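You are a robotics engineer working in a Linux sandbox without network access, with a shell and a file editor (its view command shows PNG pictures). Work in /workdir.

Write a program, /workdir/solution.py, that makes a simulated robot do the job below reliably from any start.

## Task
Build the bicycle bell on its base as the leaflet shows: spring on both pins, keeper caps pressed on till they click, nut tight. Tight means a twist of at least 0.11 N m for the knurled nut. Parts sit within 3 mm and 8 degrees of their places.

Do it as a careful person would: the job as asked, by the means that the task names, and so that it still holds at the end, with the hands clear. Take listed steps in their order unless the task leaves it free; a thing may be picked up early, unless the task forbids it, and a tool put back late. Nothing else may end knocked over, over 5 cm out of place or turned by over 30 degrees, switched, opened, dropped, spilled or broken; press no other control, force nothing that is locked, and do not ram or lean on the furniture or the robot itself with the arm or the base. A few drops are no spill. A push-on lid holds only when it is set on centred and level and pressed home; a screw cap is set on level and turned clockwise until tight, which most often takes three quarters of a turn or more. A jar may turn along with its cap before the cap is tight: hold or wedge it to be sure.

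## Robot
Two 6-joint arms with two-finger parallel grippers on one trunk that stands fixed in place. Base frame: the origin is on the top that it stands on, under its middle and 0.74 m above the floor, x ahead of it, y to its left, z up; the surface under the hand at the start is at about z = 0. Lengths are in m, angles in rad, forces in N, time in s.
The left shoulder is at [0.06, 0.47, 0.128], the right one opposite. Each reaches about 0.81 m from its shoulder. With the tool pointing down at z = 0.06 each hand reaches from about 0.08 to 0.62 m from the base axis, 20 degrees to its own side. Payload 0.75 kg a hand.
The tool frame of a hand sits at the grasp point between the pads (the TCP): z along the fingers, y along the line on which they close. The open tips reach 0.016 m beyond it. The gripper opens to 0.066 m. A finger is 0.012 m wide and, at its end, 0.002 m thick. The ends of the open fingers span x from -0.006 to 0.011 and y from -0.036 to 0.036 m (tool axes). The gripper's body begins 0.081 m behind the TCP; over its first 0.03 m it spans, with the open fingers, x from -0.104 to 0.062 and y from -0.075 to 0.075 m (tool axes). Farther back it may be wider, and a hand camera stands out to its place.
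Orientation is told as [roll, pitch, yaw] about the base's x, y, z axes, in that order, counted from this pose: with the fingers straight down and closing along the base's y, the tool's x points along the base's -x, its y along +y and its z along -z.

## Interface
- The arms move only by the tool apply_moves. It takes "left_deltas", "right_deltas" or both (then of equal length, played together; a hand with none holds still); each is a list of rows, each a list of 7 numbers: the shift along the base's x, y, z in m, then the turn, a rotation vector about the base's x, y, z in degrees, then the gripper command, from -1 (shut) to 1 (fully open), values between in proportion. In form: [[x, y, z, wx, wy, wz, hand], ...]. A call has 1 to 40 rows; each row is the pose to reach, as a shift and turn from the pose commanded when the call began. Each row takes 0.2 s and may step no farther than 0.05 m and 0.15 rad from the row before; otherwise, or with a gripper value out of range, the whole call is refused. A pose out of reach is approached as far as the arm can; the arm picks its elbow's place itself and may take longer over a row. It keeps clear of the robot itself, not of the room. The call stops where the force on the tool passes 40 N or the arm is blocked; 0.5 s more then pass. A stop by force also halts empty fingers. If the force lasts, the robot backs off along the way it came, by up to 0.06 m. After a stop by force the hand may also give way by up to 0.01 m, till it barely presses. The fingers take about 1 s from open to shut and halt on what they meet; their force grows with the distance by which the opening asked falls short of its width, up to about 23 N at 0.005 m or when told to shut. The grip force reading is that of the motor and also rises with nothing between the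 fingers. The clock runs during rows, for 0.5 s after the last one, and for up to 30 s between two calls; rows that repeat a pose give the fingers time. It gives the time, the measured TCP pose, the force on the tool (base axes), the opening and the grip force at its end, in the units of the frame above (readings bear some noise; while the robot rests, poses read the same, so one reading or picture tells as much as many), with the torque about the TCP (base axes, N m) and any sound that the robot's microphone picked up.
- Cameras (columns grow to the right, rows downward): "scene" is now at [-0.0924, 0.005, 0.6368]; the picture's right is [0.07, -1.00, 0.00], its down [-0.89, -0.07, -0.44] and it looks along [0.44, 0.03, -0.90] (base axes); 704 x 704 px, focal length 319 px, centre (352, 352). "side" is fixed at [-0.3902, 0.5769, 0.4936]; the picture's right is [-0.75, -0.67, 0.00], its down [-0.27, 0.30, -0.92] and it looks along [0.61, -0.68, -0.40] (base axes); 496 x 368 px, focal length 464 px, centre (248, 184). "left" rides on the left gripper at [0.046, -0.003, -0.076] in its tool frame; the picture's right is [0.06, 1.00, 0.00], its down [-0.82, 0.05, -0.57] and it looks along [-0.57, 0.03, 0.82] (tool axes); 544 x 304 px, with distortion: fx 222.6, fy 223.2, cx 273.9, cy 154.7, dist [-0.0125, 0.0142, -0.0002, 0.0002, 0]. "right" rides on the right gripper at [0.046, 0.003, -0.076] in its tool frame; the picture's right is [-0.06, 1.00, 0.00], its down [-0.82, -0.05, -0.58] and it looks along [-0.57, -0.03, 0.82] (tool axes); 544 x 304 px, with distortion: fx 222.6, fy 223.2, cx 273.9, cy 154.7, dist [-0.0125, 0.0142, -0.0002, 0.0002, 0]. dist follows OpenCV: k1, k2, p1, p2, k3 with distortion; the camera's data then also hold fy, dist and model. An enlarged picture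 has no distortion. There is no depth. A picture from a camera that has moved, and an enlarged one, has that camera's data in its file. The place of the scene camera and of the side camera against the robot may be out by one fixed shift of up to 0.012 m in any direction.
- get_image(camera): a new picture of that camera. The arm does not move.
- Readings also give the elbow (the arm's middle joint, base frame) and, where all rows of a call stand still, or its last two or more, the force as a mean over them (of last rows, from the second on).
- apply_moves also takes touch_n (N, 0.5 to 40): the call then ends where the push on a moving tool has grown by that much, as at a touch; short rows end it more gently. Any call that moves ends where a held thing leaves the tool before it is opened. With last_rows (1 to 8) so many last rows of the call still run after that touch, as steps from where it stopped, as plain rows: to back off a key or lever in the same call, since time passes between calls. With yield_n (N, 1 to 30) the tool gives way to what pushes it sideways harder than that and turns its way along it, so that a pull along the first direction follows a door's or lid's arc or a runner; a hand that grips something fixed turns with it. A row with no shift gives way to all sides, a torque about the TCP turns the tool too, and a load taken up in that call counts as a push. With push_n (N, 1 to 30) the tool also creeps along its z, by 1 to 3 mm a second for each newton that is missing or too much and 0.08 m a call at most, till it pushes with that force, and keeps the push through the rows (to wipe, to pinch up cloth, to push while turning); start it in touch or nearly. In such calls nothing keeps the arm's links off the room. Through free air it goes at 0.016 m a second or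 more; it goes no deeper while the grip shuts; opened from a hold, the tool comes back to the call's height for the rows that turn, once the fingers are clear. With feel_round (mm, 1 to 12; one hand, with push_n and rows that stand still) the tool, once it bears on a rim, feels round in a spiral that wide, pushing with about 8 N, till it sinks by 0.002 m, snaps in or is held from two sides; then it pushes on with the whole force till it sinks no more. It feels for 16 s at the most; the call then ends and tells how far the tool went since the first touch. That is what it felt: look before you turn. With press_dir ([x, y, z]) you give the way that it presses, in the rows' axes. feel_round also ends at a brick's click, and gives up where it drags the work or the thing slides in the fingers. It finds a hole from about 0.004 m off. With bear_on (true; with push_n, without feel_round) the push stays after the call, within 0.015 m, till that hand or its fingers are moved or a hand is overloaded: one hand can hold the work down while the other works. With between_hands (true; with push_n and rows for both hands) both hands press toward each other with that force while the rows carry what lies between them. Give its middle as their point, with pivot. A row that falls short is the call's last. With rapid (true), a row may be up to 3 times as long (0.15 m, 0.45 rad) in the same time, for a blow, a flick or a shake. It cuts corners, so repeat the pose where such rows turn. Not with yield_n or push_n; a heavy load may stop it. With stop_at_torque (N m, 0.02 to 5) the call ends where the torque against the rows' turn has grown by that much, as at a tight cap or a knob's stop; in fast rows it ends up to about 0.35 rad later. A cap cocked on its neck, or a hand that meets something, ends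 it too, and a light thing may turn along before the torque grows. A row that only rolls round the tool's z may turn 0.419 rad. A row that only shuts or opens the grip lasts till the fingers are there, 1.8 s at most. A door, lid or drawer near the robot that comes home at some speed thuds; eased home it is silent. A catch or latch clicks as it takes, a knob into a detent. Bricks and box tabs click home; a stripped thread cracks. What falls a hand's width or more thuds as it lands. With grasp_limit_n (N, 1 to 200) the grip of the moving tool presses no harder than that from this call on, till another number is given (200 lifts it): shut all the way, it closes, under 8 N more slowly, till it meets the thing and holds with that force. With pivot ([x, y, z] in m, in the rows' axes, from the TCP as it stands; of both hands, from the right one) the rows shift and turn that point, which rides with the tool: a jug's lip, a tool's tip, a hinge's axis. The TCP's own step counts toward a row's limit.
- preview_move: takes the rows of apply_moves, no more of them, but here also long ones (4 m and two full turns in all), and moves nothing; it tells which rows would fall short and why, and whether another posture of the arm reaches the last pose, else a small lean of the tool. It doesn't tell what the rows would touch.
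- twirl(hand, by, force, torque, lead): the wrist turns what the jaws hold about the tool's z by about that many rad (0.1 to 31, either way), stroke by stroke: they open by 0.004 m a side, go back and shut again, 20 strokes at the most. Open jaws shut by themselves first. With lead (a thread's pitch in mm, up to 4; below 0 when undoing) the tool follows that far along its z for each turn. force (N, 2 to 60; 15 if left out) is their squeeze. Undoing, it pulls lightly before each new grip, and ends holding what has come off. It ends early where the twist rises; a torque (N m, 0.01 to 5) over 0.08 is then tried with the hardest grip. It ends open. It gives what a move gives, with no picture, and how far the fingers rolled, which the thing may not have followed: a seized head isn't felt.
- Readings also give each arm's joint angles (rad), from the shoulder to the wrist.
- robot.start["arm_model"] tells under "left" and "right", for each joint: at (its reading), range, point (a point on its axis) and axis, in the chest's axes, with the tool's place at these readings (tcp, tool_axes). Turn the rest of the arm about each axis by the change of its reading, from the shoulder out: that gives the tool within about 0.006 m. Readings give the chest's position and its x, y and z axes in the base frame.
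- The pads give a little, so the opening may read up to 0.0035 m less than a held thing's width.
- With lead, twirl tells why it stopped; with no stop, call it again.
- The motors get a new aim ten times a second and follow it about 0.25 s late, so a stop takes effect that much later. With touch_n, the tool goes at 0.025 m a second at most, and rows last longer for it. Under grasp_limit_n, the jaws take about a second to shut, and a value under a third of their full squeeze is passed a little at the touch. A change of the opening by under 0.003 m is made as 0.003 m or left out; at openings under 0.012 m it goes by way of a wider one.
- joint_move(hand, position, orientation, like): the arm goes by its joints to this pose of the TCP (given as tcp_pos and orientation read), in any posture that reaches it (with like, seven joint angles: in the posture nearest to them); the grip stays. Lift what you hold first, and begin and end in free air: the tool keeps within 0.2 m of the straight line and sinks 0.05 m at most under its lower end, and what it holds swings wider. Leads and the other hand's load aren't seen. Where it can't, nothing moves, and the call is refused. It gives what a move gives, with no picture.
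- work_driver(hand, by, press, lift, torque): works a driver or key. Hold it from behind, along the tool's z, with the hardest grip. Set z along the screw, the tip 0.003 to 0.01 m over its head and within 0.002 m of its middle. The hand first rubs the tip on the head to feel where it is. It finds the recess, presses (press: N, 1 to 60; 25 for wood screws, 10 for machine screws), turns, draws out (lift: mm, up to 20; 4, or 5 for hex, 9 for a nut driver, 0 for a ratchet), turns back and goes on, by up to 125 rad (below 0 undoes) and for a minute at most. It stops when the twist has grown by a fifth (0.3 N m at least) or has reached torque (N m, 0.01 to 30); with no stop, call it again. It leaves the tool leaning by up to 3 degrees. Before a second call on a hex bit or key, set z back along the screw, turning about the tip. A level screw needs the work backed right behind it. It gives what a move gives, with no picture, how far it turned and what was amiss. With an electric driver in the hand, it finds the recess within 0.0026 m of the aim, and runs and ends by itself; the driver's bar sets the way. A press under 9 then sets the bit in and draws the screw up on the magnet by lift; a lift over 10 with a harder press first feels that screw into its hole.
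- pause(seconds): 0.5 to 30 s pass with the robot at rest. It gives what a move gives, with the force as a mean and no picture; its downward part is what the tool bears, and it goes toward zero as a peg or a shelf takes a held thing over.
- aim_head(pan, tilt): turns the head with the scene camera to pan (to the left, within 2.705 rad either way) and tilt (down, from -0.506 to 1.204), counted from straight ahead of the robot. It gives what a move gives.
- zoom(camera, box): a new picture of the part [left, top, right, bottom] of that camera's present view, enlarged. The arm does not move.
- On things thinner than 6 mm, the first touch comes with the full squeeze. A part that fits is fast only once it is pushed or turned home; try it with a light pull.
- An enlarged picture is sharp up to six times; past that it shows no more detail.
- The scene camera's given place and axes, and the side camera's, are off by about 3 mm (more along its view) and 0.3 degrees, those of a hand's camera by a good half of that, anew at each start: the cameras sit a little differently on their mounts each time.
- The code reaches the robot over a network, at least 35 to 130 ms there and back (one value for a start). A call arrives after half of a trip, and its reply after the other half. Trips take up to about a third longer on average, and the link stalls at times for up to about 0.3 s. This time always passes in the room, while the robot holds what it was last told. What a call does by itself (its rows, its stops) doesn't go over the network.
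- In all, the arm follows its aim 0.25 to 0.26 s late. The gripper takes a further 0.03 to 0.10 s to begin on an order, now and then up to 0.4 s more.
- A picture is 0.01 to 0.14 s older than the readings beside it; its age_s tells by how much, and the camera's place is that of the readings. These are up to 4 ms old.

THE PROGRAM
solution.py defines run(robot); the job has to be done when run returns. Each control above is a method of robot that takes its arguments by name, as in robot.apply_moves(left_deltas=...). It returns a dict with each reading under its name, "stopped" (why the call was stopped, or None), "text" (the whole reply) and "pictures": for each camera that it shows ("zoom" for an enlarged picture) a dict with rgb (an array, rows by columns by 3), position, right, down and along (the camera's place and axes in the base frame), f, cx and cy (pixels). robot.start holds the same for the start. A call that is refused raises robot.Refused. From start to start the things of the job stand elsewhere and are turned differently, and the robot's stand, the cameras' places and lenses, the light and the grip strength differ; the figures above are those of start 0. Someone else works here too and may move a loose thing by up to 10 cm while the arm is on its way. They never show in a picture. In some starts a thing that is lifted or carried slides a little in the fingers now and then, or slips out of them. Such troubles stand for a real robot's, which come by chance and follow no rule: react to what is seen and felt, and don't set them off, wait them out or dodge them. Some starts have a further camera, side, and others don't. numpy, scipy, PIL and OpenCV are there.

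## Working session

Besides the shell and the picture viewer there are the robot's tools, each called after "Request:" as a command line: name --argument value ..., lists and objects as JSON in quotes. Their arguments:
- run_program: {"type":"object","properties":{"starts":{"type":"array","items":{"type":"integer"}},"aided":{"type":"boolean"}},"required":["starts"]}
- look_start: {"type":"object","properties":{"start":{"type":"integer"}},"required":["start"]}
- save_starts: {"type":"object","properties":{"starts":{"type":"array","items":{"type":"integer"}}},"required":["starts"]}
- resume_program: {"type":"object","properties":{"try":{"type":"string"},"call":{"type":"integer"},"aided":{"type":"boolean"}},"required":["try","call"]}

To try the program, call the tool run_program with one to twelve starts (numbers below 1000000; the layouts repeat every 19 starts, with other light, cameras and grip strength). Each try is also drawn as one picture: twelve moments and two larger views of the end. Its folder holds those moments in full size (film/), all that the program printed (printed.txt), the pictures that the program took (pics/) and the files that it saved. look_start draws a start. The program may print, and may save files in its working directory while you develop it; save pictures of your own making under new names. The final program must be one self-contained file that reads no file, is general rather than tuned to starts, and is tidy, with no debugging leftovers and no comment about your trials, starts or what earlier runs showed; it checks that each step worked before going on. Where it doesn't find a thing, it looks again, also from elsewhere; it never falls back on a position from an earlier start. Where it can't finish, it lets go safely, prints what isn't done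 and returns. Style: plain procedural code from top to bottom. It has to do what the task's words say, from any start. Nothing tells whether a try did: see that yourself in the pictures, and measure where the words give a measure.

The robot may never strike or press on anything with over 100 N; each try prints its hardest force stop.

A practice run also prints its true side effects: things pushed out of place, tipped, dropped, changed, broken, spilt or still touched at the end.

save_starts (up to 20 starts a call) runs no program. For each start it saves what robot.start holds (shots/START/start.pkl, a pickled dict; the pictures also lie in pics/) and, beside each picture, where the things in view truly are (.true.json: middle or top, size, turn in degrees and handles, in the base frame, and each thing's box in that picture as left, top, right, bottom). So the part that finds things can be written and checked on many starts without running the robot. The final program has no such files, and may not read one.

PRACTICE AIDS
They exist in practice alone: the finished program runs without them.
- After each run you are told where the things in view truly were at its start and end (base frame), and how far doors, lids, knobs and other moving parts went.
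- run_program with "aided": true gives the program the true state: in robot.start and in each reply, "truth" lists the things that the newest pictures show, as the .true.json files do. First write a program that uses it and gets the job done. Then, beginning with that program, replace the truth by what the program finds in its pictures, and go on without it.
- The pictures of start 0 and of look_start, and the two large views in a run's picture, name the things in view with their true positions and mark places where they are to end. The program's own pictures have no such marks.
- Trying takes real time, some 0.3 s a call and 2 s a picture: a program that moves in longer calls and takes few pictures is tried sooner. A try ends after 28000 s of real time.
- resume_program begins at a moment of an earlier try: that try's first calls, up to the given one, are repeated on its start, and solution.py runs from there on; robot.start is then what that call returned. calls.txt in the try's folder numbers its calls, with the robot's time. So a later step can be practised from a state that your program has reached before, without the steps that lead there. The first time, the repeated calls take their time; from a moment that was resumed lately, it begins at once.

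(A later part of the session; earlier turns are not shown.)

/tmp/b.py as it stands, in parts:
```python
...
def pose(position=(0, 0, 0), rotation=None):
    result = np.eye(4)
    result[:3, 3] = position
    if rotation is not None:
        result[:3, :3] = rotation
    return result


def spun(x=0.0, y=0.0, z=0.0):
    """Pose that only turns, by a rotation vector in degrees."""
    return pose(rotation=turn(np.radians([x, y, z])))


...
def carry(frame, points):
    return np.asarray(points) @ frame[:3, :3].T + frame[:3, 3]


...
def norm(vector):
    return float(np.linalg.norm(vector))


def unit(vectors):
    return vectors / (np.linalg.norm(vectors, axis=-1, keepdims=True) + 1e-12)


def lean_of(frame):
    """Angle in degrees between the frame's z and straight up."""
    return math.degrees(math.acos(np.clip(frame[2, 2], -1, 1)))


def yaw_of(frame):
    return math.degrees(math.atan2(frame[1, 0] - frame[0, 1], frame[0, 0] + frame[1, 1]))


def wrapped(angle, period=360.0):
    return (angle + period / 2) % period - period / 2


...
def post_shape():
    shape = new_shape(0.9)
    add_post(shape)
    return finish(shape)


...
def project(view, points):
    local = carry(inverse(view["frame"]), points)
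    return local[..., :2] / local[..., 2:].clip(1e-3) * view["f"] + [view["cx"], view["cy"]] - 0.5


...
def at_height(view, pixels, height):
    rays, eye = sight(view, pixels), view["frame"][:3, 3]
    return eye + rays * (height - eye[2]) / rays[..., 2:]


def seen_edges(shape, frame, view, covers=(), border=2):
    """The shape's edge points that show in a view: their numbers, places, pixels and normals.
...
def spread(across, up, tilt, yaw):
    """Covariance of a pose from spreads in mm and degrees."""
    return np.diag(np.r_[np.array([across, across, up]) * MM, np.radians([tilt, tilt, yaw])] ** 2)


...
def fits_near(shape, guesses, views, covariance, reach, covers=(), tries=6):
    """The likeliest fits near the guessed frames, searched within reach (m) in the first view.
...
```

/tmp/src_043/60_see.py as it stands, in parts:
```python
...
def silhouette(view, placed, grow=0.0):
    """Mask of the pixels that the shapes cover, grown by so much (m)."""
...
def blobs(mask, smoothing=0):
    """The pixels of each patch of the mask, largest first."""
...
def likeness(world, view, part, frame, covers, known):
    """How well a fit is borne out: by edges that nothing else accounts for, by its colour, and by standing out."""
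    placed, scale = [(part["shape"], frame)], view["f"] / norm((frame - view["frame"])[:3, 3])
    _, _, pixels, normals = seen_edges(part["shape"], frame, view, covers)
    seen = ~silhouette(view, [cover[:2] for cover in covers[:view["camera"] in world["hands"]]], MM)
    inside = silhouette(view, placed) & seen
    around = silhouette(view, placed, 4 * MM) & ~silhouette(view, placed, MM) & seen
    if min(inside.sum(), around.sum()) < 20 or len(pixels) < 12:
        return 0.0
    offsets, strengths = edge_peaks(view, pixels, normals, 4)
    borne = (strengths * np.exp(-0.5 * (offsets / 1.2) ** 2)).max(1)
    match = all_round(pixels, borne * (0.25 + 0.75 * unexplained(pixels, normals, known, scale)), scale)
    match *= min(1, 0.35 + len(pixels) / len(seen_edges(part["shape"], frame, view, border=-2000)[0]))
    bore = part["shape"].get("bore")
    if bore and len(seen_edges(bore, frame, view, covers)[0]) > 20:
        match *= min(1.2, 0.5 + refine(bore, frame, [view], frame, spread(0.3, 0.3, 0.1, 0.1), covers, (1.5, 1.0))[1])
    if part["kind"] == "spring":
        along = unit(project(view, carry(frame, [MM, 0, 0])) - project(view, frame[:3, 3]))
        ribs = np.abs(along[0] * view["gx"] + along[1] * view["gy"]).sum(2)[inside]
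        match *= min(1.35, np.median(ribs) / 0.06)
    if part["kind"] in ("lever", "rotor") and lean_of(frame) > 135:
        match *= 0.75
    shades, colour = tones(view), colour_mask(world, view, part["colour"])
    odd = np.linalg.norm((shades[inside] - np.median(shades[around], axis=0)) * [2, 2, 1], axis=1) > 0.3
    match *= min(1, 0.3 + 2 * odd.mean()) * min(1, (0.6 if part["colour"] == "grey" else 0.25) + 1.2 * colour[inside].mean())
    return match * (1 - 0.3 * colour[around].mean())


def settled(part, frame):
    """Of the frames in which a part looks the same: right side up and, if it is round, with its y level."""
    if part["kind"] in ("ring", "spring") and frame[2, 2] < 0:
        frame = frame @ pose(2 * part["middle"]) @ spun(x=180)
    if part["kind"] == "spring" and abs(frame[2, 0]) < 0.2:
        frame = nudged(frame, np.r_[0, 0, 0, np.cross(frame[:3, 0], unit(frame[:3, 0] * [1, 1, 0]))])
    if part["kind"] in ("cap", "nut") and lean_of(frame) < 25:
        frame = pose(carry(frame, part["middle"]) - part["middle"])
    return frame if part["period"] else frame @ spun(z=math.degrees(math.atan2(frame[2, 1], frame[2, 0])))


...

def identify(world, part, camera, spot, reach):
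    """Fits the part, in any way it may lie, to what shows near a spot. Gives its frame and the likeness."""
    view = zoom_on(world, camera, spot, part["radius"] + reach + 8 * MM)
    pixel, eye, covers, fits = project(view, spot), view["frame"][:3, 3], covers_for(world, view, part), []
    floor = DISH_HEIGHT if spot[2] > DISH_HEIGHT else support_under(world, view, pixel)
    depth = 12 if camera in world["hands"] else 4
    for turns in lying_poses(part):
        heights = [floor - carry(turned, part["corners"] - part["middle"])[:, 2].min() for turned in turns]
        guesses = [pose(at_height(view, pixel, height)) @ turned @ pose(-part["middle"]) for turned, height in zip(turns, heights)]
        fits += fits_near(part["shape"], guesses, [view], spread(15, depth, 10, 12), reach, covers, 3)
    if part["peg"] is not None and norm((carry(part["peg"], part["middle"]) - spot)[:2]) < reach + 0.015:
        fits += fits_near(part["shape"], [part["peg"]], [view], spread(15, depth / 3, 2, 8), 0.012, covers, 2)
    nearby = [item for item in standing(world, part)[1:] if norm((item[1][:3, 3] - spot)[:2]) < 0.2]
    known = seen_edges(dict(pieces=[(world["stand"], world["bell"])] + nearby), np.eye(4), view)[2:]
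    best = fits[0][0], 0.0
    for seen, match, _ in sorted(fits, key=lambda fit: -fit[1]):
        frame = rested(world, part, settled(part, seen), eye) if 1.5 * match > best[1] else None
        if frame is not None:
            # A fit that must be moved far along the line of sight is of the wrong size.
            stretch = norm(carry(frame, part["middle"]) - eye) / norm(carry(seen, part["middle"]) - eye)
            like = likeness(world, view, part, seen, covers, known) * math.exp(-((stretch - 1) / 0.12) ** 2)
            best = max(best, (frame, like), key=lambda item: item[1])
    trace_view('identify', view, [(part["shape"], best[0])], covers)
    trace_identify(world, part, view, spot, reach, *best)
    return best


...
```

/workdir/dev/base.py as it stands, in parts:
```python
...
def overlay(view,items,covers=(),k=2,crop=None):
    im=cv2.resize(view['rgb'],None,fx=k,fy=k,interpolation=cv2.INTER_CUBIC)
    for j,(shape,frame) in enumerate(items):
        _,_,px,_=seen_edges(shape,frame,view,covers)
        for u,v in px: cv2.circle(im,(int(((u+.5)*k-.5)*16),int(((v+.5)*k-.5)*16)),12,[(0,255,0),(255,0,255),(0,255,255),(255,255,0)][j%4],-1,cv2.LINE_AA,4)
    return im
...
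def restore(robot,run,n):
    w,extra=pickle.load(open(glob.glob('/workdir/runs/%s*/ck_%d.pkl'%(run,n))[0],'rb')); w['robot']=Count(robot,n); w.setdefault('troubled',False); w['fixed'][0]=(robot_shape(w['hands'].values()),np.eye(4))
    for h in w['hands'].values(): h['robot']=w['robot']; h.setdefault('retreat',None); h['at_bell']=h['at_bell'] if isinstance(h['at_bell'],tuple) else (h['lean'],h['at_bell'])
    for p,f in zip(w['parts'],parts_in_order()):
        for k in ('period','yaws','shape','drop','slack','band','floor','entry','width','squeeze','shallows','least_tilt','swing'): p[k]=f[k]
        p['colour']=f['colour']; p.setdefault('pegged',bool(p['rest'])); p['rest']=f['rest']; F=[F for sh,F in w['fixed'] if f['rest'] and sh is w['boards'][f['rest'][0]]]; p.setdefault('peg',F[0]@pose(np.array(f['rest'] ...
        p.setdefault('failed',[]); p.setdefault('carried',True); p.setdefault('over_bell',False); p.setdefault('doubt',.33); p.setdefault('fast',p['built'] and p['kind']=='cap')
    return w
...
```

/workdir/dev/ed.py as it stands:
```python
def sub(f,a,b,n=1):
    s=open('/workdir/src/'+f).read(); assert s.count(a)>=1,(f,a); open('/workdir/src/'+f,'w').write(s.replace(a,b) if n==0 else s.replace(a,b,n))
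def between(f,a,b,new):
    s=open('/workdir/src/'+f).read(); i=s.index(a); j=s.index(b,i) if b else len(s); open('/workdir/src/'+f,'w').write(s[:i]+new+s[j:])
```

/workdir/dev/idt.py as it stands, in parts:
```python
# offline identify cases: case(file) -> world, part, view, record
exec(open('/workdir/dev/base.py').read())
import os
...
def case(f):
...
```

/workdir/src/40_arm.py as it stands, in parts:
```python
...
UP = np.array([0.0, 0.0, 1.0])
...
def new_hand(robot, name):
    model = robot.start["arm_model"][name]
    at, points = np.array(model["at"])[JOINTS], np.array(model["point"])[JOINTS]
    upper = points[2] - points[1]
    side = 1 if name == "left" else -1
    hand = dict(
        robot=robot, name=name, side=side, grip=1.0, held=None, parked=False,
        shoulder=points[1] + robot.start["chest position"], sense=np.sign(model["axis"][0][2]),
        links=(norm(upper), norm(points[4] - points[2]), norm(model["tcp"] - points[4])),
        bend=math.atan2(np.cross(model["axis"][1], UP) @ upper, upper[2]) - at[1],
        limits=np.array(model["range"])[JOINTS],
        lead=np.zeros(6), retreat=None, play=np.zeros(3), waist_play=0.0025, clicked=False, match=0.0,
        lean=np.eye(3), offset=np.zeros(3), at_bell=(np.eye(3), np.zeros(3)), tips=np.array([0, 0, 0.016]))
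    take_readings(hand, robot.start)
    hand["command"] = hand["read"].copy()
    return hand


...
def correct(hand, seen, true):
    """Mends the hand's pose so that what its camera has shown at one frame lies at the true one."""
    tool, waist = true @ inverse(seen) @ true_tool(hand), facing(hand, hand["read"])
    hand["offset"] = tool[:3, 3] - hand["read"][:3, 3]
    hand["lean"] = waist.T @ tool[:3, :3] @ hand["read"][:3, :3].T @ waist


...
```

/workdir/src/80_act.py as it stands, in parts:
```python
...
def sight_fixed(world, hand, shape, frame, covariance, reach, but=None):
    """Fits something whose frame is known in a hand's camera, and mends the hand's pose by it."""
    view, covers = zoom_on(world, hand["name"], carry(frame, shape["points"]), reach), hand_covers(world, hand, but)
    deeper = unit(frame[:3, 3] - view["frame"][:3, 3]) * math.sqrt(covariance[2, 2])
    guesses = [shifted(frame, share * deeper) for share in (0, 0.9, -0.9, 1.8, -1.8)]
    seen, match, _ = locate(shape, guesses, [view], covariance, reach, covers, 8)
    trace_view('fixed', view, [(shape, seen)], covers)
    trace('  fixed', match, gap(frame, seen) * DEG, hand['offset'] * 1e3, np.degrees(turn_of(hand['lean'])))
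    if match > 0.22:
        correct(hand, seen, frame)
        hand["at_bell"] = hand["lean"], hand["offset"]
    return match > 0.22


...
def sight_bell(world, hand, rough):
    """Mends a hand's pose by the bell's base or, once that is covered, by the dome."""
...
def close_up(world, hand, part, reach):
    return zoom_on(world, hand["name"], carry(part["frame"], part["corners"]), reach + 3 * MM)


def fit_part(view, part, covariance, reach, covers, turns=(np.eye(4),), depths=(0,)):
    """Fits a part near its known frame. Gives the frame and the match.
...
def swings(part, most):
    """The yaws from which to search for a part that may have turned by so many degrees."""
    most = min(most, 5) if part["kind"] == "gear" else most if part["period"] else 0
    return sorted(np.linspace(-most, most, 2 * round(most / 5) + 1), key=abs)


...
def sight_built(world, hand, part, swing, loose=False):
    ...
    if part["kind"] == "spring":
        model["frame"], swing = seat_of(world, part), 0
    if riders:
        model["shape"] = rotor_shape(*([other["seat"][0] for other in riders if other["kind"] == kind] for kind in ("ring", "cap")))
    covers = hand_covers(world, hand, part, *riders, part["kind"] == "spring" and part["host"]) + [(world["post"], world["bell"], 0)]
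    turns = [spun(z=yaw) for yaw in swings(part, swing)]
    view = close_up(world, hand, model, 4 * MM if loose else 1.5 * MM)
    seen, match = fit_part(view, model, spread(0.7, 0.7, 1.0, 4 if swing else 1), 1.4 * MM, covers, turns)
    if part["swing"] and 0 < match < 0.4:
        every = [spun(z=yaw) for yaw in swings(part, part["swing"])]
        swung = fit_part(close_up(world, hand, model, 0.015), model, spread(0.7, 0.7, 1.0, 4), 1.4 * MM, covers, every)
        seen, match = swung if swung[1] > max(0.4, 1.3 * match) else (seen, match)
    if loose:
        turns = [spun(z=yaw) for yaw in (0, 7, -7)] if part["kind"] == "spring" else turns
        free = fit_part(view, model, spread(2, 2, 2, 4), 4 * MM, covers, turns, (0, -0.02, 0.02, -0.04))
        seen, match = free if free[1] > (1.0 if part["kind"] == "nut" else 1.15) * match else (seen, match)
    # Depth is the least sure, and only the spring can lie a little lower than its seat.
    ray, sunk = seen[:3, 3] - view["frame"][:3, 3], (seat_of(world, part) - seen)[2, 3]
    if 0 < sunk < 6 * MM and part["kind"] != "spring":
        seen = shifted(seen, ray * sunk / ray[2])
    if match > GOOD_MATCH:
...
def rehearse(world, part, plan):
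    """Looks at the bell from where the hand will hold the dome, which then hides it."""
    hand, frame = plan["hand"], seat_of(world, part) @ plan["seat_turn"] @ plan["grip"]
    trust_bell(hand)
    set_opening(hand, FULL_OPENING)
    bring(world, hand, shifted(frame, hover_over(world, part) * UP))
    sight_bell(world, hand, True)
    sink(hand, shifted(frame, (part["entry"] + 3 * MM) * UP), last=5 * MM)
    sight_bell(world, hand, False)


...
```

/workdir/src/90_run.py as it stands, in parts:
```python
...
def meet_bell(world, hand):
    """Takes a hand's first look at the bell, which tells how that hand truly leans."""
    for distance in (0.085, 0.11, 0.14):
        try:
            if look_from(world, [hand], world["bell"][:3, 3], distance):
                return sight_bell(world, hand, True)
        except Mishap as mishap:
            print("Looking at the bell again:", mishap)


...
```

View /tmp/m.png

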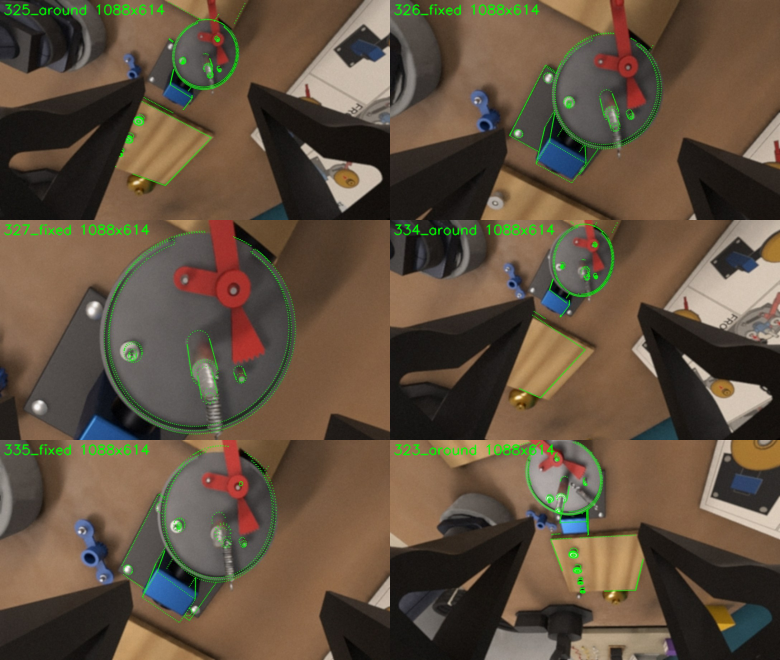

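```bash
cd /workdir; cat > /tmp/e5.py <<'EOF'
exec(open('/workdir/dev/ed.py').read())
sub('80_act.py','''        correct(hand, seen, frame)
        hand["at_bell"] = hand["lean"], hand["offset"]
''','''        correct(hand, seen, frame)
    if match > 0.42 or not hand["met"]:
        hand["at_bell"] = hand["lean"], hand["offset"]
''')
sub('40_arm.py','held=None, parked=False,','held=None, parked=False, met=False,')
sub('90_run.py','''                return sight_bell(world, hand, True)
''','''                sight_bell(world, hand, True)
                hand["met"] = True
                return
''')
sub('80_act.py','''    if part["swing"] and 0 < match < 0.4:
        every = [spun(z=yaw) for yaw in swings(part, part["swing"])]
        swung = fit_part(close_up(world, hand, model, 0.015), model, spread(0.7, 0.7, 1.0, 4), 1.4 * MM, covers, every)
        seen, match = swung if swung[1] > max(0.4, 1.3 * match) else (seen, match)
''','''    if swing and part["swing"] and 0 < match < 0.4:
        every, wide = [spun(z=yaw) for yaw in swings(part, part["swing"])], close_up(world, hand, model, 0.015)
        swung = fit_part(wide, model, spread(0.7, 0.7, 1.0, 4), 1.4 * MM, covers, every)
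        # A turn at which most of the part would be hidden matches well and proves nothing.
        shown, in_all = (len(seen_edges(model["shape"], swung[0], wide, some)[0]) for some in (covers, ()))
        seen, match = swung if swung[1] > max(0.4, 1.3 * match) and shown > 0.55 * in_all else (seen, match)
''')
sub('60_see.py','''def identify(world''','''def coil_poses(view, covers, spot, floor):
    """Frames of the spring that fit the ribbed patches near a spot."""
    scale, poses = view["f"] / norm(spot - view["frame"][:3, 3]), []
    ribbed = (np.sqrt((view["gx"] ** 2 + view["gy"] ** 2).sum(2)) > max(0.045, 4 * view["grain"])).astype(np.uint8)
    for step, size in ((cv2.MORPH_CLOSE, 1.2 * MM), (cv2.MORPH_OPEN, 3.5 * MM)):
        ribbed = cv2.morphologyEx(ribbed, step, cv2.getStructuringElement(cv2.MORPH_ELLIPSE, (int(size * scale) | 1,) * 2))
    RIB.append(ribbed)
    for pixels in blobs(ribbed & ~silhouette(view, covers, MM))[:4]:
        middle = pixels.mean(0)
        spreads, axes = np.linalg.eigh(np.cov(pixels.T))
        if 3 * MM < math.sqrt(spreads[1]) / scale < 9 * MM and spreads[1] > 3 * spreads[0]:
            for rises in ((0, 0), (4 * MM, 0), (0, 4 * MM), (4 * MM, 4 * MM))[:4 if floor else 1]:
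                ends = [at_height(view, middle + side * 0.01 * scale * axes[:, 1], floor + 3 * MM + rise) for side, rise in zip((-1, 1), rises)]
                along = unit(ends[1] - ends[0])
                across = unit(np.cross(UP, along))
                frame = pose(np.mean(ends, 0), np.c_[along, across, np.cross(along, across)])
                poses += [frame @ spun(x=roll) for roll in (0, 30, -30, 60, -60, 90)]
    return poses


def identify(world''')
sub('60_see.py','''    if part["peg"] is not None and norm((carry(part["peg"]''','''    if part["kind"] == "spring" and (guesses := coil_poses(view, [(world["post"], world["bell"])], spot, floor)):
        fits += fits_near(part["shape"], guesses, [view], spread(3, depth / 2, 6, 4), 3 * MM, covers, 6)
    if part["peg"] is not None and norm((carry(part["peg"]''')
s=open('/workdir/dev/base.py').read()
s=s.replace("h.setdefault('retreat',None);","h.setdefault('retreat',None); h.setdefault('met',True);")+"RIB=[]\n"
open('/workdir/dev/base.py','w').write(s)
EOF
python /tmp/e5.py; python --version; cat > /tmp/t3.py <<'EOF'
exec(open('/workdir/dev/idt.py').read())
ims=[]
for f in sys.argv[1:]:
    run,n=f.split(':')
    w,p,view,r=case('/workdir/runs/%s/v/id_%03d.pkl'%(run,int(n))); zoom_on=lambda *a,**k:view
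    t0=time.time(); F,l=identify(w,p,view['camera'],r['spot'],r['reach'])
    print(f,view['camera'],'was %.2f now %.2f'%(r['like'],l),F[:3,3]*1e3,'yaw %.0f lean %.0f pitch %.0f'%(yaw_of(F),lean_of(F),np.degrees(np.arcsin(F[2,0]))),[(t['centre'],t['yaw'],t['tilt']) for t in r['truth']],'%.1fs'%(time.time()-t0))
    im=view['rgb'].copy(); im[...,2]=np.where(RIB[-1]>0,255,im[...,2]); im=overlay(dict(view,rgb=im),[(p['shape'],F)],k=2)
    u,v=(project(view,r['spot'])*2).astype(int); im=cv2.copyMakeBorder(im,200,200,200,200,0)[v+20:v+380,u+20:u+380]; ims.append(im)
while len(ims)%4: ims.append(ims[0]*0)
cv2.imwrite('/tmp/m.png',np.vstack([np.hstack(ims[i:i+4]) for i in range(0,len(ims),4)])[...,::-1])
EOF
python /tmp/t3.py 043_start102:{43,48,52,54,95,99,101,78}; ls runs/043_start102/v/id_* | head -20 | tr '\n' ' '
```

```text
Python 3.13.15
043_start102:43 scene was 0.54 now 0.54 [193.214  72.317  80.978] yaw -44 lean 64 pitch 0 [([0.189, 0.074, 0.084], -48.0, 90)] 0.8s
043_start102:48 left was 0.09 now 0.09 [186.465  79.808  84.846] yaw -44 lean 88 pitch 0 [([0.189, 0.074, 0.084], -48.0, 90)] 0.7s
043_start102:52 left was 0.10 now 0.41 [192.409  71.23   86.162] yaw 132 lean 74 pitch -0 [([0.189, 0.074, 0.084], -48.0, 90)] 0.8s
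043_start102:54 left was 0.10 now 0.10 [193.574  73.398  80.998] yaw -59 lean 53 pitch 0 [([0.189, 0.074, 0.084], -48.0, 90)] 1.1s
043_start102:95 left was 0.57 now 0.57 [193.194  71.763  81.097] yaw -45 lean 76 pitch 0 [([0.189, 0.074, 0.084], -48.0, 90)] 0.8s
043_start102:99 left was 0.07 now 0.40 [191.824  71.388  84.441] yaw 132 lean 74 pitch -0 [([0.189, 0.074, 0.084], -48.0, 90)] 0.8s
043_start102:101 left was 0.12 now 0.12 [196.504  71.347  81.032] yaw -67 lean 45 pitch -0 [([0.189, 0.074, 0.084], -48.0, 90)] 1.1s
043_start102:78 left was 0.00 now 0.01 [146.266 158.286  16.972] yaw 95 lean 56 pitch -0 [([0.189, 0.074, 0.084], -48.0, 90)] 0.5s
runs/043_start102/v/id_003.pkl runs/043_start102/v/id_004.pkl runs/043_start102/v/id_005.pkl runs/043_start102/v/id_006.pkl runs/043_start102/v/id_007.pkl runs/043_start102/v/id_041.pkl runs/043_start102/v/id_042.pkl runs/043_start102/v/id_043.pkl runs/043_start102/v/id_044.pkl runs/043_start102/v/id_048.pkl runs/043_start102/v/id_049.pkl runs/043_start102/v/id_050.pkl runs/043_start102/v/id_052.pkl runs/043_start102/v/id_054.pkl runs/043_start102/v/id_068.pkl runs/043_start102/v/id_069.pkl runs/043_start102/v/id_070.pkl runs/043_start102/v/id_074.pkl runs/043_start102/v/id_075.pkl runs/043_start102/v/id_076.pkl 
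```

View /tmp/m.png

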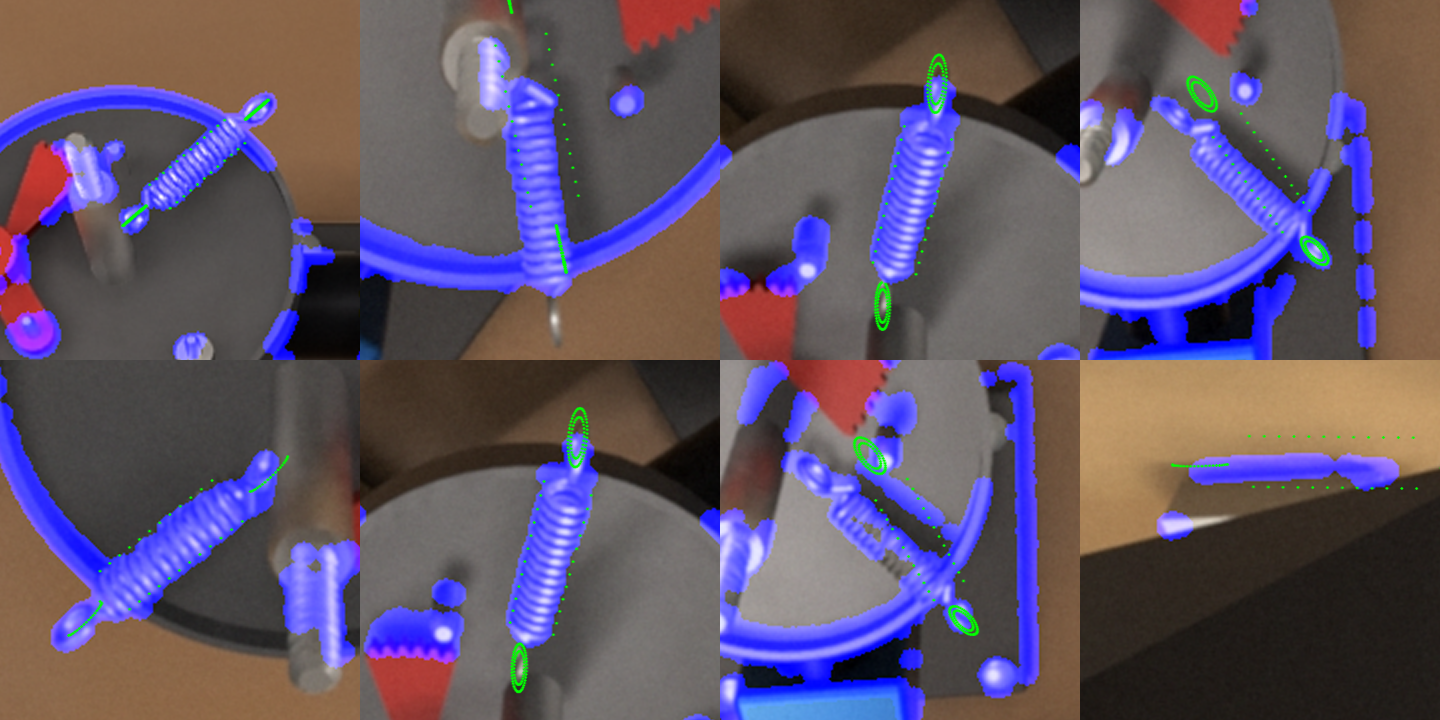

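```bash
cd /workdir; cat > /tmp/e6.py <<'EOF'
exec(open('/workdir/dev/ed.py').read())
between('60_see.py','def coil_poses','def identify(world','''def coil_poses(view, covers, spot, reach, floor):
    """Frames of the spring that fit the most ribbed strip near a spot. In the dish, either end may lie higher."""
    scale, best = view["f"] / norm(spot - view["frame"][:3, 3]), (-1, None, None)
    shown, half = ~silhouette(view, covers, MM), int(0.011 * scale)
    near = cv2.circle(np.zeros(shown.shape, np.uint8), np.round(project(view, spot)).astype(int), int(reach * scale), 1, -1)
    if not near.any():
        return []
    rows, columns = np.mgrid[-half:half + 1, -half:half + 1] / scale
    for angle in np.arange(36) * np.pi / 36:
        c, s = math.cos(angle), math.sin(angle)
        strip = ((abs(c * columns + s * rows) < 0.0105) & (abs(c * rows - s * columns) < 2.5 * MM)).astype(np.float32)
        ribs = np.abs(c * view["gx"] + s * view["gy"]).sum(2).clip(0, 0.12) * shown
        _, score, _, middle = cv2.minMaxLoc(cv2.filter2D(ribs, -1, strip / strip.sum()), near)
        best = max(best, (score, np.array(middle), half * np.array([c, s])), key=lambda item: item[0])
    poses = []
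    for rises in ((0, 0), (4, 0), (0, 4), (4, 4)) if floor == DISH_HEIGHT else [(0, 0)]:
        ends = [at_height(view, best[1] + side * best[2], floor + (3 + rise) * MM) for side, rise in zip((-1, 1), rises)]
        along = unit(ends[1] - ends[0])
        across = unit(np.cross(UP, along))
        poses += [pose(np.mean(ends, 0), np.c_[along, across, np.cross(along, across)]) @ spun(x=angle) for angle in range(-60, 91, 30)]
    return poses


''')
sub('60_see.py','''    if part["kind"] == "spring" and (guesses := coil_poses(view, [(world["post"], world["bell"])], spot, floor)):
        fits += fits_near(part["shape"], guesses, [view], spread(3, depth / 2, 6, 4), 3 * MM, covers, 6)
''','''    if part["kind"] == "spring":
        guesses = coil_poses(view, [(world["post"], world["bell"])], spot, reach + 5 * MM, floor)
        fits += fits_near(part["shape"], guesses, [view], spread(3, depth / 2, 6, 4), 2.5 * MM, covers, 8)
''')
sub('60_see.py','''    if part["kind"] == "spring" and abs(frame[2, 0]) < 0.2:''','''    if part["kind"] == "spring" and abs(frame[2, 0]) < 0.2 and frame[2, 3] < DISH_HEIGHT - 0.01:''')
EOF
python /tmp/e6.py; sed -i 's/ im\[...,2\]=np.where(RIB\[-1\]>0,255,im\[...,2\]);//' /tmp/t3.py; python /tmp/t3.py 043_start102:{43,48,52,54,95,99,101,78}
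```

```text
043_start102:43 scene was 0.54 now 0.54 [192.566  72.154  82.238] yaw -47 lean 64 pitch 4 [([0.189, 0.074, 0.084], -48.0, 90)] 1.8s
043_start102:48 left was 0.09 now 0.19 [191.851  74.005  85.138] yaw -37 lean 82 pitch -14 [([0.189, 0.074, 0.084], -48.0, 90)] 1.1s
043_start102:52 left was 0.10 now 0.44 [191.982  71.644  83.584] yaw 124 lean 78 pitch -8 [([0.189, 0.074, 0.084], -48.0, 90)] 1.0s
043_start102:54 left was 0.10 now 0.10 [193.593  73.574  81.7  ] yaw -57 lean 53 pitch 3 [([0.189, 0.074, 0.084], -48.0, 90)] 1.2s
043_start102:95 left was 0.57 now 0.57 [192.646  71.805  81.863] yaw -47 lean 76 pitch 3 [([0.189, 0.074, 0.084], -48.0, 90)] 0.9s
043_start102:99 left was 0.07 now 0.39 [191.747  71.623  83.216] yaw 125 lean 78 pitch -7 [([0.189, 0.074, 0.084], -48.0, 90)] 1.0s
043_start102:101 left was 0.12 now 0.12 [196.587  71.976  82.256] yaw -69 lean 45 pitch -6 [([0.189, 0.074, 0.084], -48.0, 90)] 1.2s
043_start102:78 left was 0.00 now 0.00 [135.328 178.378  16.939] yaw 133 lean 1 pitch -0 [([0.189, 0.074, 0.084], -48.0, 90)] 0.5s
```

View /tmp/m.png

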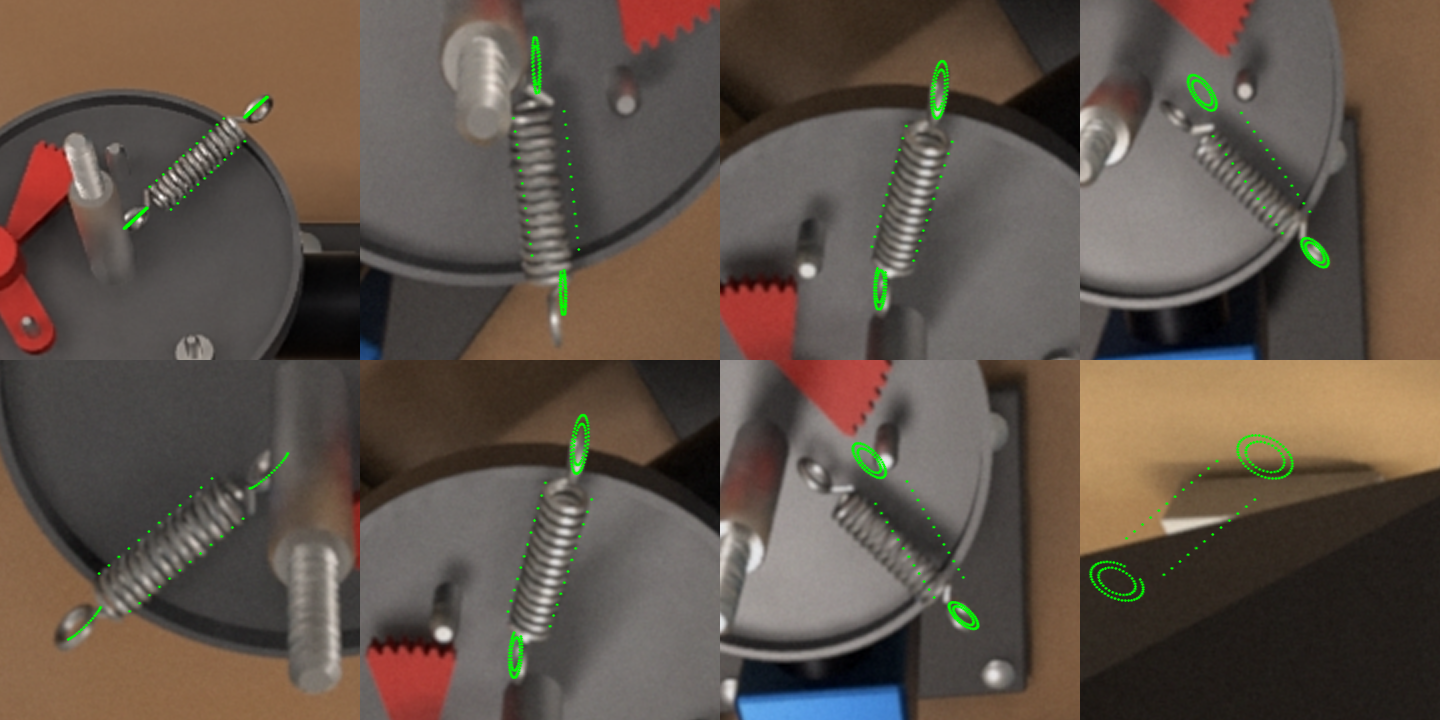

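```bash
cd /workdir; cat > /tmp/e7.py <<'EOF'
exec(open('/workdir/dev/ed.py').read())
between('60_see.py','def coil_poses','def identify(world','''def find_coil(world, view, spot, reach):
    """The most ribbed strip of the coil's size near a spot: how ribbed it is (0 to 1), and the pixels of its ends."""
    scale, best = view["f"] / norm(spot - view["frame"][:3, 3]), (0.0, None)
    shown, half = ~silhouette(view, [(world["post"], world["bell"])], MM), int(0.011 * scale)
    near = cv2.circle(np.zeros(shown.shape, np.uint8), np.round(project(view, spot)).astype(int), int(reach * scale), 1, -1)
    rows, columns = np.mgrid[-half:half + 1, -half:half + 1] / scale
    for angle in np.arange(36 * near.any()) * np.pi / 36:
        c, s = math.cos(angle), math.sin(angle)
        strip = ((abs(c * columns + s * rows) < 0.0105) & (abs(c * rows - s * columns) < 2.7 * MM)).astype(np.float32)
        along, across = (np.abs(a * view["gx"] + b * view["gy"]).sum(2) for a, b in ((c, s), (-s, c)))
        ribs = ((along - 0.3 * across - 2 * view["grain"]) / 0.08).clip(0, 1) * shown
        _, score, _, middle = cv2.minMaxLoc(cv2.filter2D(ribs, -1, strip / strip.sum()), near)
        best = max(best, (score, middle + half * np.array([[c, s], [-c, -s]])), key=lambda item: item[0])
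    return best


def coil_frame(view, ends, heights):
    """The frame of a spring whose coil's ends show at these pixels, and lie at these heights."""
    first, second = (at_height(view, end, height) for end, height in zip(ends, heights))
    along = unit(second - first)
    across = unit(np.cross(UP, along))
    return pose((first + second) / 2, np.c_[along, across, np.cross(along, across)])


''')
sub('60_see.py','''    if part["kind"] == "spring":
        guesses = coil_poses(view, [(world["post"], world["bell"])], spot, reach + 5 * MM, floor)
        fits += fits_near(part["shape"], guesses, [view], spread(3, depth / 2, 6, 4), 2.5 * MM, covers, 8)
''','')
EOF
python /tmp/e7.py; cat > /tmp/t4.py <<'EOF'
exec(open('/workdir/dev/idt.py').read())
res=[];ims=[]
fs=[f for f in sorted(glob.glob('/workdir/runs/04[0-3]*/v/id_*.pkl'))]
n=0
for f in fs:
    r=pickle.load(open(f,'rb'))
    if r['part']!='spring' or not r['truth'] or ('start102' in f and r['n']>140) or '042' in f: continue
    w,p,view,r=case(f); w['post']=post_shape() if 'post' not in w else w['post']
    s,ends=find_coil(w,view,r['spot'],r['reach']+.005)
    if ends is None: continue
    t=r['truth'][0]; F=coil_frame(view,ends,[t['centre'][2]]*2); d=norm(F[:2,3]-t['centre'][:2])*1e3; dy=wrapped(yaw_of(F)-t['yaw'],180)
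    res.append((s,d,dy,r['like'],view['camera'],f[14:]))
res.sort(key=lambda x:-x[0])
for x in res:
    if x[1]<12 or x[0]>.3: print('%.2f d%.0f yaw%.0f like%.2f %s %s'%x)
print(len(res))
EOF
timeout 500 python /tmp/t4.py
```

```text
0.87 d3 yaw-3 like0.87 scene 041_start11/v/id_053.pkl
0.87 d4 yaw2 like0.50 left 040_start11/v/id_147.pkl
0.87 d4 yaw2 like0.59 left 040_start11/v/id_152.pkl
0.87 d3 yaw-3 like0.86 scene 041_start11/v/id_051.pkl
0.86 d3 yaw-1 like0.74 left 041_start11/v/id_056.pkl
0.86 d3 yaw-0 like0.45 left 040_start11/v/id_080.pkl
0.85 d604 yaw-25 like0.37 scene 041_start18/v/id_129.pkl
0.85 d604 yaw-25 like0.34 scene 041_start18/v/id_106.pkl
0.85 d4 yaw0 like0.68 left 041_start12/v/id_052.pkl
0.85 d604 yaw-25 like0.34 scene 041_start18/v/id_059.pkl
0.85 d604 yaw-32 like0.34 scene 041_start18/v/id_082.pkl
0.85 d604 yaw-32 like0.35 scene 041_start18/v/id_221.pkl
0.85 d604 yaw-32 like0.27 scene 041_start18/v/id_152.pkl
0.85 d604 yaw-32 like0.28 scene 041_start18/v/id_187.pkl
0.85 d722 yaw-35 like0.37 scene 041_start3/v/id_051.pkl
0.85 d2 yaw-1 like1.26 left 041_start9/v/id_051.pkl
0.84 d3 yaw0 like0.73 scene 040_start5/v/id_034.pkl
0.84 d183 yaw67 like1.13 right 041_start4/v/id_059.pkl
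0.84 d1 yaw-2 like0.54 right 041_start8/v/id_066.pkl
0.84 d3 yaw0 like0.65 scene 040_start5/v/id_035.pkl
0.83 d183 yaw67 like1.04 right 041_start4/v/id_071.pkl
0.83 d2 yaw-1 like1.21 left 041_start9/v/id_055.pkl
0.82 d183 yaw67 like0.92 right 041_start4/v/id_067.pkl
0.82 d183 yaw67 like0.98 right 041_start4/v/id_065.pkl
0.82 d3 yaw0 like0.63 left 041_start3/v/id_053.pkl
0.81 d183 yaw67 like1.17 right 041_start4/v/id_061.pkl
0.81 d183 yaw67 like1.16 right 041_start4/v/id_063.pkl
0.79 d2 yaw-1 like0.76 left 040_start5/v/id_037.pkl
0.79 d2 yaw-1 like0.54 left 041_start14/v/id_052.pkl
0.79 d183 yaw67 like1.06 right 041_start4/v/id_069.pkl
0.78 d4 yaw-1 like0.49 scene 040_start11/v/id_076.pkl
0.78 d4 yaw-1 like0.51 scene 040_start11/v/id_039.pkl
0.78 d4 yaw-1 like0.45 scene 040_start11/v/id_038.pkl
0.78 d4 yaw-1 like0.46 scene 040_start11/v/id_077.pkl
0.78 d4 yaw-5 like0.03 left 043_start102/v/id_090.pkl
0.77 d1 yaw-5 like0.06 left 043_start102/v/id_091.pkl
0.77 d2 yaw-3 like0.81 scene 041_start9/v/id_049.pkl
0.77 d2 yaw-5 like0.42 left 043_start102/v/id_089.pkl
0.77 d4 yaw-5 like0.03 left 043_start102/v/id_130.pkl
0.77 d3 yaw-5 like0.52 left 043_start102/v/id_129.pkl
0.76 d3 yaw-1 like0.04 left 043_start102/v/id_074.pkl
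0.76 d30 yaw-79 like0.10 left 043_start102/v/id_054.pkl
0.76 d3 yaw-4 like0.72 left 041_start14/v/id_069.pkl
0.76 d5 yaw2 like0.53 scene 040_start11/v/id_144.pkl
0.76 d3 yaw-1 like0.27 left 040_start11/v/id_044.pkl
0.75 d1 yaw-5 like0.07 left 043_start102/v/id_131.pkl
0.75 d7 yaw3 like0.12 left 043_start102/v/id_114.pkl
0.75 d182 yaw69 like0.95 right 041_start4/v/id_057.pkl
0.74 d8 yaw2 like0.51 scene 040_start11/v/id_143.pkl
0.74 d3 yaw0 like0.62 left 041_start14/v/id_077.pkl
0.73 d4 yaw1 like1.08 right 041_start8/v/id_059.pkl
0.73 d5 yaw-3 like0.09 left 043_start102/v/id_048.pkl
0.72 d4 yaw-0 like0.83 right 041_start8/v/id_061.pkl
0.72 d34 yaw88 like0.12 left 043_start102/v/id_101.pkl
0.72 d3 yaw0 like0.59 left 041_start14/v/id_073.pkl
0.71 d36 yaw85 like0.08 left 043_start102/v/id_135.pkl
0.71 d4 yaw-8 like0.40 scene 041_start8/v/id_056.pkl
0.71 d2 yaw1 like0.61 scene 041_start3/v/id_050.pkl
0.71 d4 yaw-8 like0.39 scene 041_start8/v/id_055.pkl
0.70 d3 yaw0 like0.67 left 041_start14/v/id_071.pkl
0.70 d583 yaw-78 like0.24 scene 043_start102/v/id_044.pkl
0.70 d2 yaw1 like0.61 scene 041_start3/v/id_049.pkl
0.70 d583 yaw-78 like0.38 scene 043_start102/v/id_110.pkl
0.70 d583 yaw-78 like0.16 scene 043_start102/v/id_070.pkl
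0.70 d2 yaw0 like0.54 left 041_start14/v/id_075.pkl
0.70 d5 yaw1 like0.25 right 041_start8/v/id_058.pkl
0.68 d2 yaw0 like0.49 left 041_start14/v/id_079.pkl
0.68 d446 yaw-88 like0.35 left 040_start11/v/id_061.pkl
0.67 d4 yaw-2 like0.03 left 043_start102/v/id_133.pkl
0.66 d3 yaw10 like0.57 left 043_start102/v/id_095.pkl
0.65 d6 yaw5 like0.16 left 043_start102/v/id_097.pkl
0.65 d3 yaw-1 like0.07 left 043_start102/v/id_099.pkl
0.65 d2 yaw3 like0.54 scene 043_start102/v/id_043.pkl
0.64 d127 yaw65 like0.01 left 041_start18/v/id_087.pkl
0.64 d4 yaw-2 like0.55 scene 041_start14/v/id_066.pkl
0.63 d8 yaw-85 like0.87 scene 041_start12/v/id_050.pkl
0.63 d126 yaw70 like0.02 left 041_start18/v/id_086.pkl
0.63 d126 yaw65 like0.03 left 041_start18/v/id_191.pkl
0.63 d127 yaw65 like0.02 left 041_start18/v/id_110.pkl
0.63 d32 yaw-76 like0.03 left 043_start102/v/id_075.pkl
0.62 d126 yaw65 like0.03 left 041_start18/v/id_063.pkl
0.62 d21 yaw59 like0.10 right 040_start9/v/id_107.pkl
0.62 d127 yaw65 like0.02 left 041_start18/v/id_133.pkl
0.62 d126 yaw65 like0.02 left 041_start18/v/id_156.pkl
0.62 d126 yaw65 like0.02 left 041_start18/v/id_225.pkl
0.62 d52 yaw57 like0.01 left 043_start102/v/id_116.pkl
0.60 d15 yaw55 like0.09 right 040_start9/v/id_072.pkl
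0.60 d40 yaw62 like0.04 left 043_start102/v/id_050.pkl
0.60 d181 yaw56 like0.10 scene 041_start4/v/id_053.pkl
0.60 d2 yaw-0 like0.49 scene 041_start14/v/id_049.pkl
0.59 d2 yaw-0 like0.49 scene 041_start14/v/id_050.pkl
0.59 d6 yaw4 like0.10 left 043_start102/v/id_052.pkl
0.59 d181 yaw56 like0.10 scene 041_start4/v/id_052.pkl
0.59 d397 yaw53 like0.29 scene 040_start11/v/id_075.pkl
0.58 d389 yaw26 like0.35 scene 040_start11/v/id_045.pkl
0.58 d389 yaw26 like0.37 scene 040_start11/v/id_037.pkl
0.58 d408 yaw25 like0.29 scene 040_start11/v/id_040.pkl
0.58 d405 yaw24 like0.36 scene 040_start11/v/id_145.pkl
0.58 d380 yaw52 like0.33 scene 040_start11/v/id_142.pkl
0.57 d409 yaw25 like0.45 scene 040_start11/v/id_078.pkl
0.57 d408 yaw28 like0.36 scene 040_start11/v/id_046.pkl
0.57 d449 yaw74 like0.08 scene 041_start11/v/id_054.pkl
0.57 d33 yaw-78 like0.03 left 043_start102/v/id_049.pkl
0.56 d355 yaw-21 like0.32 left 040_start11/v/id_063.pkl
0.56 d43 yaw-54 like0.02 right 043_start102/v/id_081.pkl
0.56 d46 yaw-23 like0.04 right 043_start102/v/id_083.pkl
0.55 d43 yaw-50 like0.01 right 043_start102/v/id_121.pkl
0.55 d23 yaw59 like0.10 right 040_start9/v/id_141.pkl
0.55 d46 yaw-23 like0.03 right 043_start102/v/id_123.pkl
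0.53 d102 yaw-62 like0.07 right 040_start11/v/id_058.pkl
0.52 d34 yaw-78 like0.03 left 043_start102/v/id_115.pkl
0.48 d300 yaw16 like0.18 left 040_start11/v/id_052.pkl
0.47 d84 yaw-58 like0.06 right 040_start9/v/id_148.pkl
0.47 d131 yaw-10 like0.11 right 040_start11/v/id_056.pkl
0.47 d145 yaw6 like0.05 left 040_start9/v/id_037.pkl
0.46 d37 yaw46 like0.03 left 043_start102/v/id_096.pkl
0.45 d146 yaw-2 like0.06 left 040_start9/v/id_054.pkl
0.45 d92 yaw-9 like0.05 right 040_start9/v/id_131.pkl
0.44 d83 yaw-58 like0.05 right 040_start9/v/id_114.pkl
0.44 d115 yaw8 like0.02 right 043_start102/v/id_082.pkl
0.44 d115 yaw8 like0.02 right 043_start102/v/id_122.pkl
0.42 d87 yaw-21 like0.03 right 040_start9/v/id_097.pkl
0.42 d92 yaw89 like0.02 left 041_start18/v/id_166.pkl
0.41 d108 yaw58 like0.03 scene 043_start102/v/id_109.pkl
0.41 d108 yaw59 like0.03 scene 043_start102/v/id_069.pkl
0.41 d56 yaw47 like0.02 right 041_start4/v/id_056.pkl
0.41 d108 yaw58 like0.03 scene 043_start102/v/id_068.pkl
0.41 d108 yaw59 like0.03 scene 043_start102/v/id_108.pkl
0.41 d66 yaw7 like0.00 left 043_start102/v/id_078.pkl
0.41 d110 yaw63 like0.03 scene 043_start102/v/id_041.pkl
0.39 d30 yaw-89 like0.04 scene 041_start4/v/id_051.pkl
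0.38 d127 yaw-69 like0.04 scene 041_start14/v/id_067.pkl
0.38 d131 yaw-69 like0.05 scene 041_start14/v/id_065.pkl
0.36 d65 yaw28 like0.02 right 041_start18/v/id_136.pkl
0.36 d58 yaw53 like0.04 scene 041_start18/v/id_105.pkl
0.36 d58 yaw58 like0.03 scene 041_start18/v/id_058.pkl
0.36 d58 yaw53 like0.03 scene 041_start18/v/id_104.pkl
0.36 d58 yaw53 like0.03 scene 041_start18/v/id_219.pkl
0.36 d58 yaw58 like0.04 scene 041_start18/v/id_081.pkl
0.36 d58 yaw53 like0.04 scene 041_start18/v/id_080.pkl
0.36 d58 yaw58 like0.04 scene 041_start18/v/id_057.pkl
0.36 d64 yaw44 like0.01 right 041_start18/v/id_194.pkl
0.36 d58 yaw58 like0.06 scene 041_start18/v/id_151.pkl
0.36 d60 yaw53 like0.05 scene 041_start18/v/id_150.pkl
0.36 d58 yaw58 like0.04 scene 041_start18/v/id_185.pkl
0.36 d60 yaw53 like0.04 scene 041_start18/v/id_127.pkl
0.35 d58 yaw53 like0.04 scene 041_start18/v/id_220.pkl
0.35 d60 yaw53 like0.04 scene 041_start18/v/id_128.pkl
0.35 d58 yaw53 like0.04 scene 041_start18/v/id_186.pkl
0.35 d65 yaw36 like0.03 right 041_start18/v/id_113.pkl
0.35 d307 yaw22 like0.33 left 040_start11/v/id_053.pkl
0.35 d66 yaw28 like0.01 right 041_start18/v/id_090.pkl
0.34 d322 yaw65 like0.14 right 040_start11/v/id_057.pkl
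0.34 d184 yaw75 like0.12 right 040_start9/v/id_079.pkl
0.34 d65 yaw36 like0.02 right 041_start18/v/id_159.pkl
0.34 d186 yaw67 like0.07 right 040_start9/v/id_046.pkl
0.34 d45 yaw83 like0.02 left 041_start18/v/id_168.pkl
0.34 d78 yaw-35 like0.03 scene 041_start11/v/id_050.pkl
0.33 d65 yaw36 like0.03 right 041_start18/v/id_228.pkl
0.33 d164 yaw-1 like0.01 left 041_start18/v/id_206.pkl
0.33 d77 yaw-35 like0.04 scene 041_start11/v/id_052.pkl
0.33 d178 yaw71 like0.09 right 040_start9/v/id_096.pkl
0.33 d66 yaw2 like0.02 right 041_start18/v/id_066.pkl
0.32 d45 yaw83 like0.02 left 041_start18/v/id_202.pkl
0.32 d165 yaw2 like0.01 left 041_start18/v/id_172.pkl
0.31 d64 yaw41 like0.00 left 043_start102/v/id_118.pkl
0.31 d32 yaw-74 like0.02 right 041_start18/v/id_164.pkl
0.30 d44 yaw2 like0.03 right 041_start18/v/id_199.pkl
0.30 d29 yaw-82 like0.06 scene 041_start9/v/id_048.pkl
232
```

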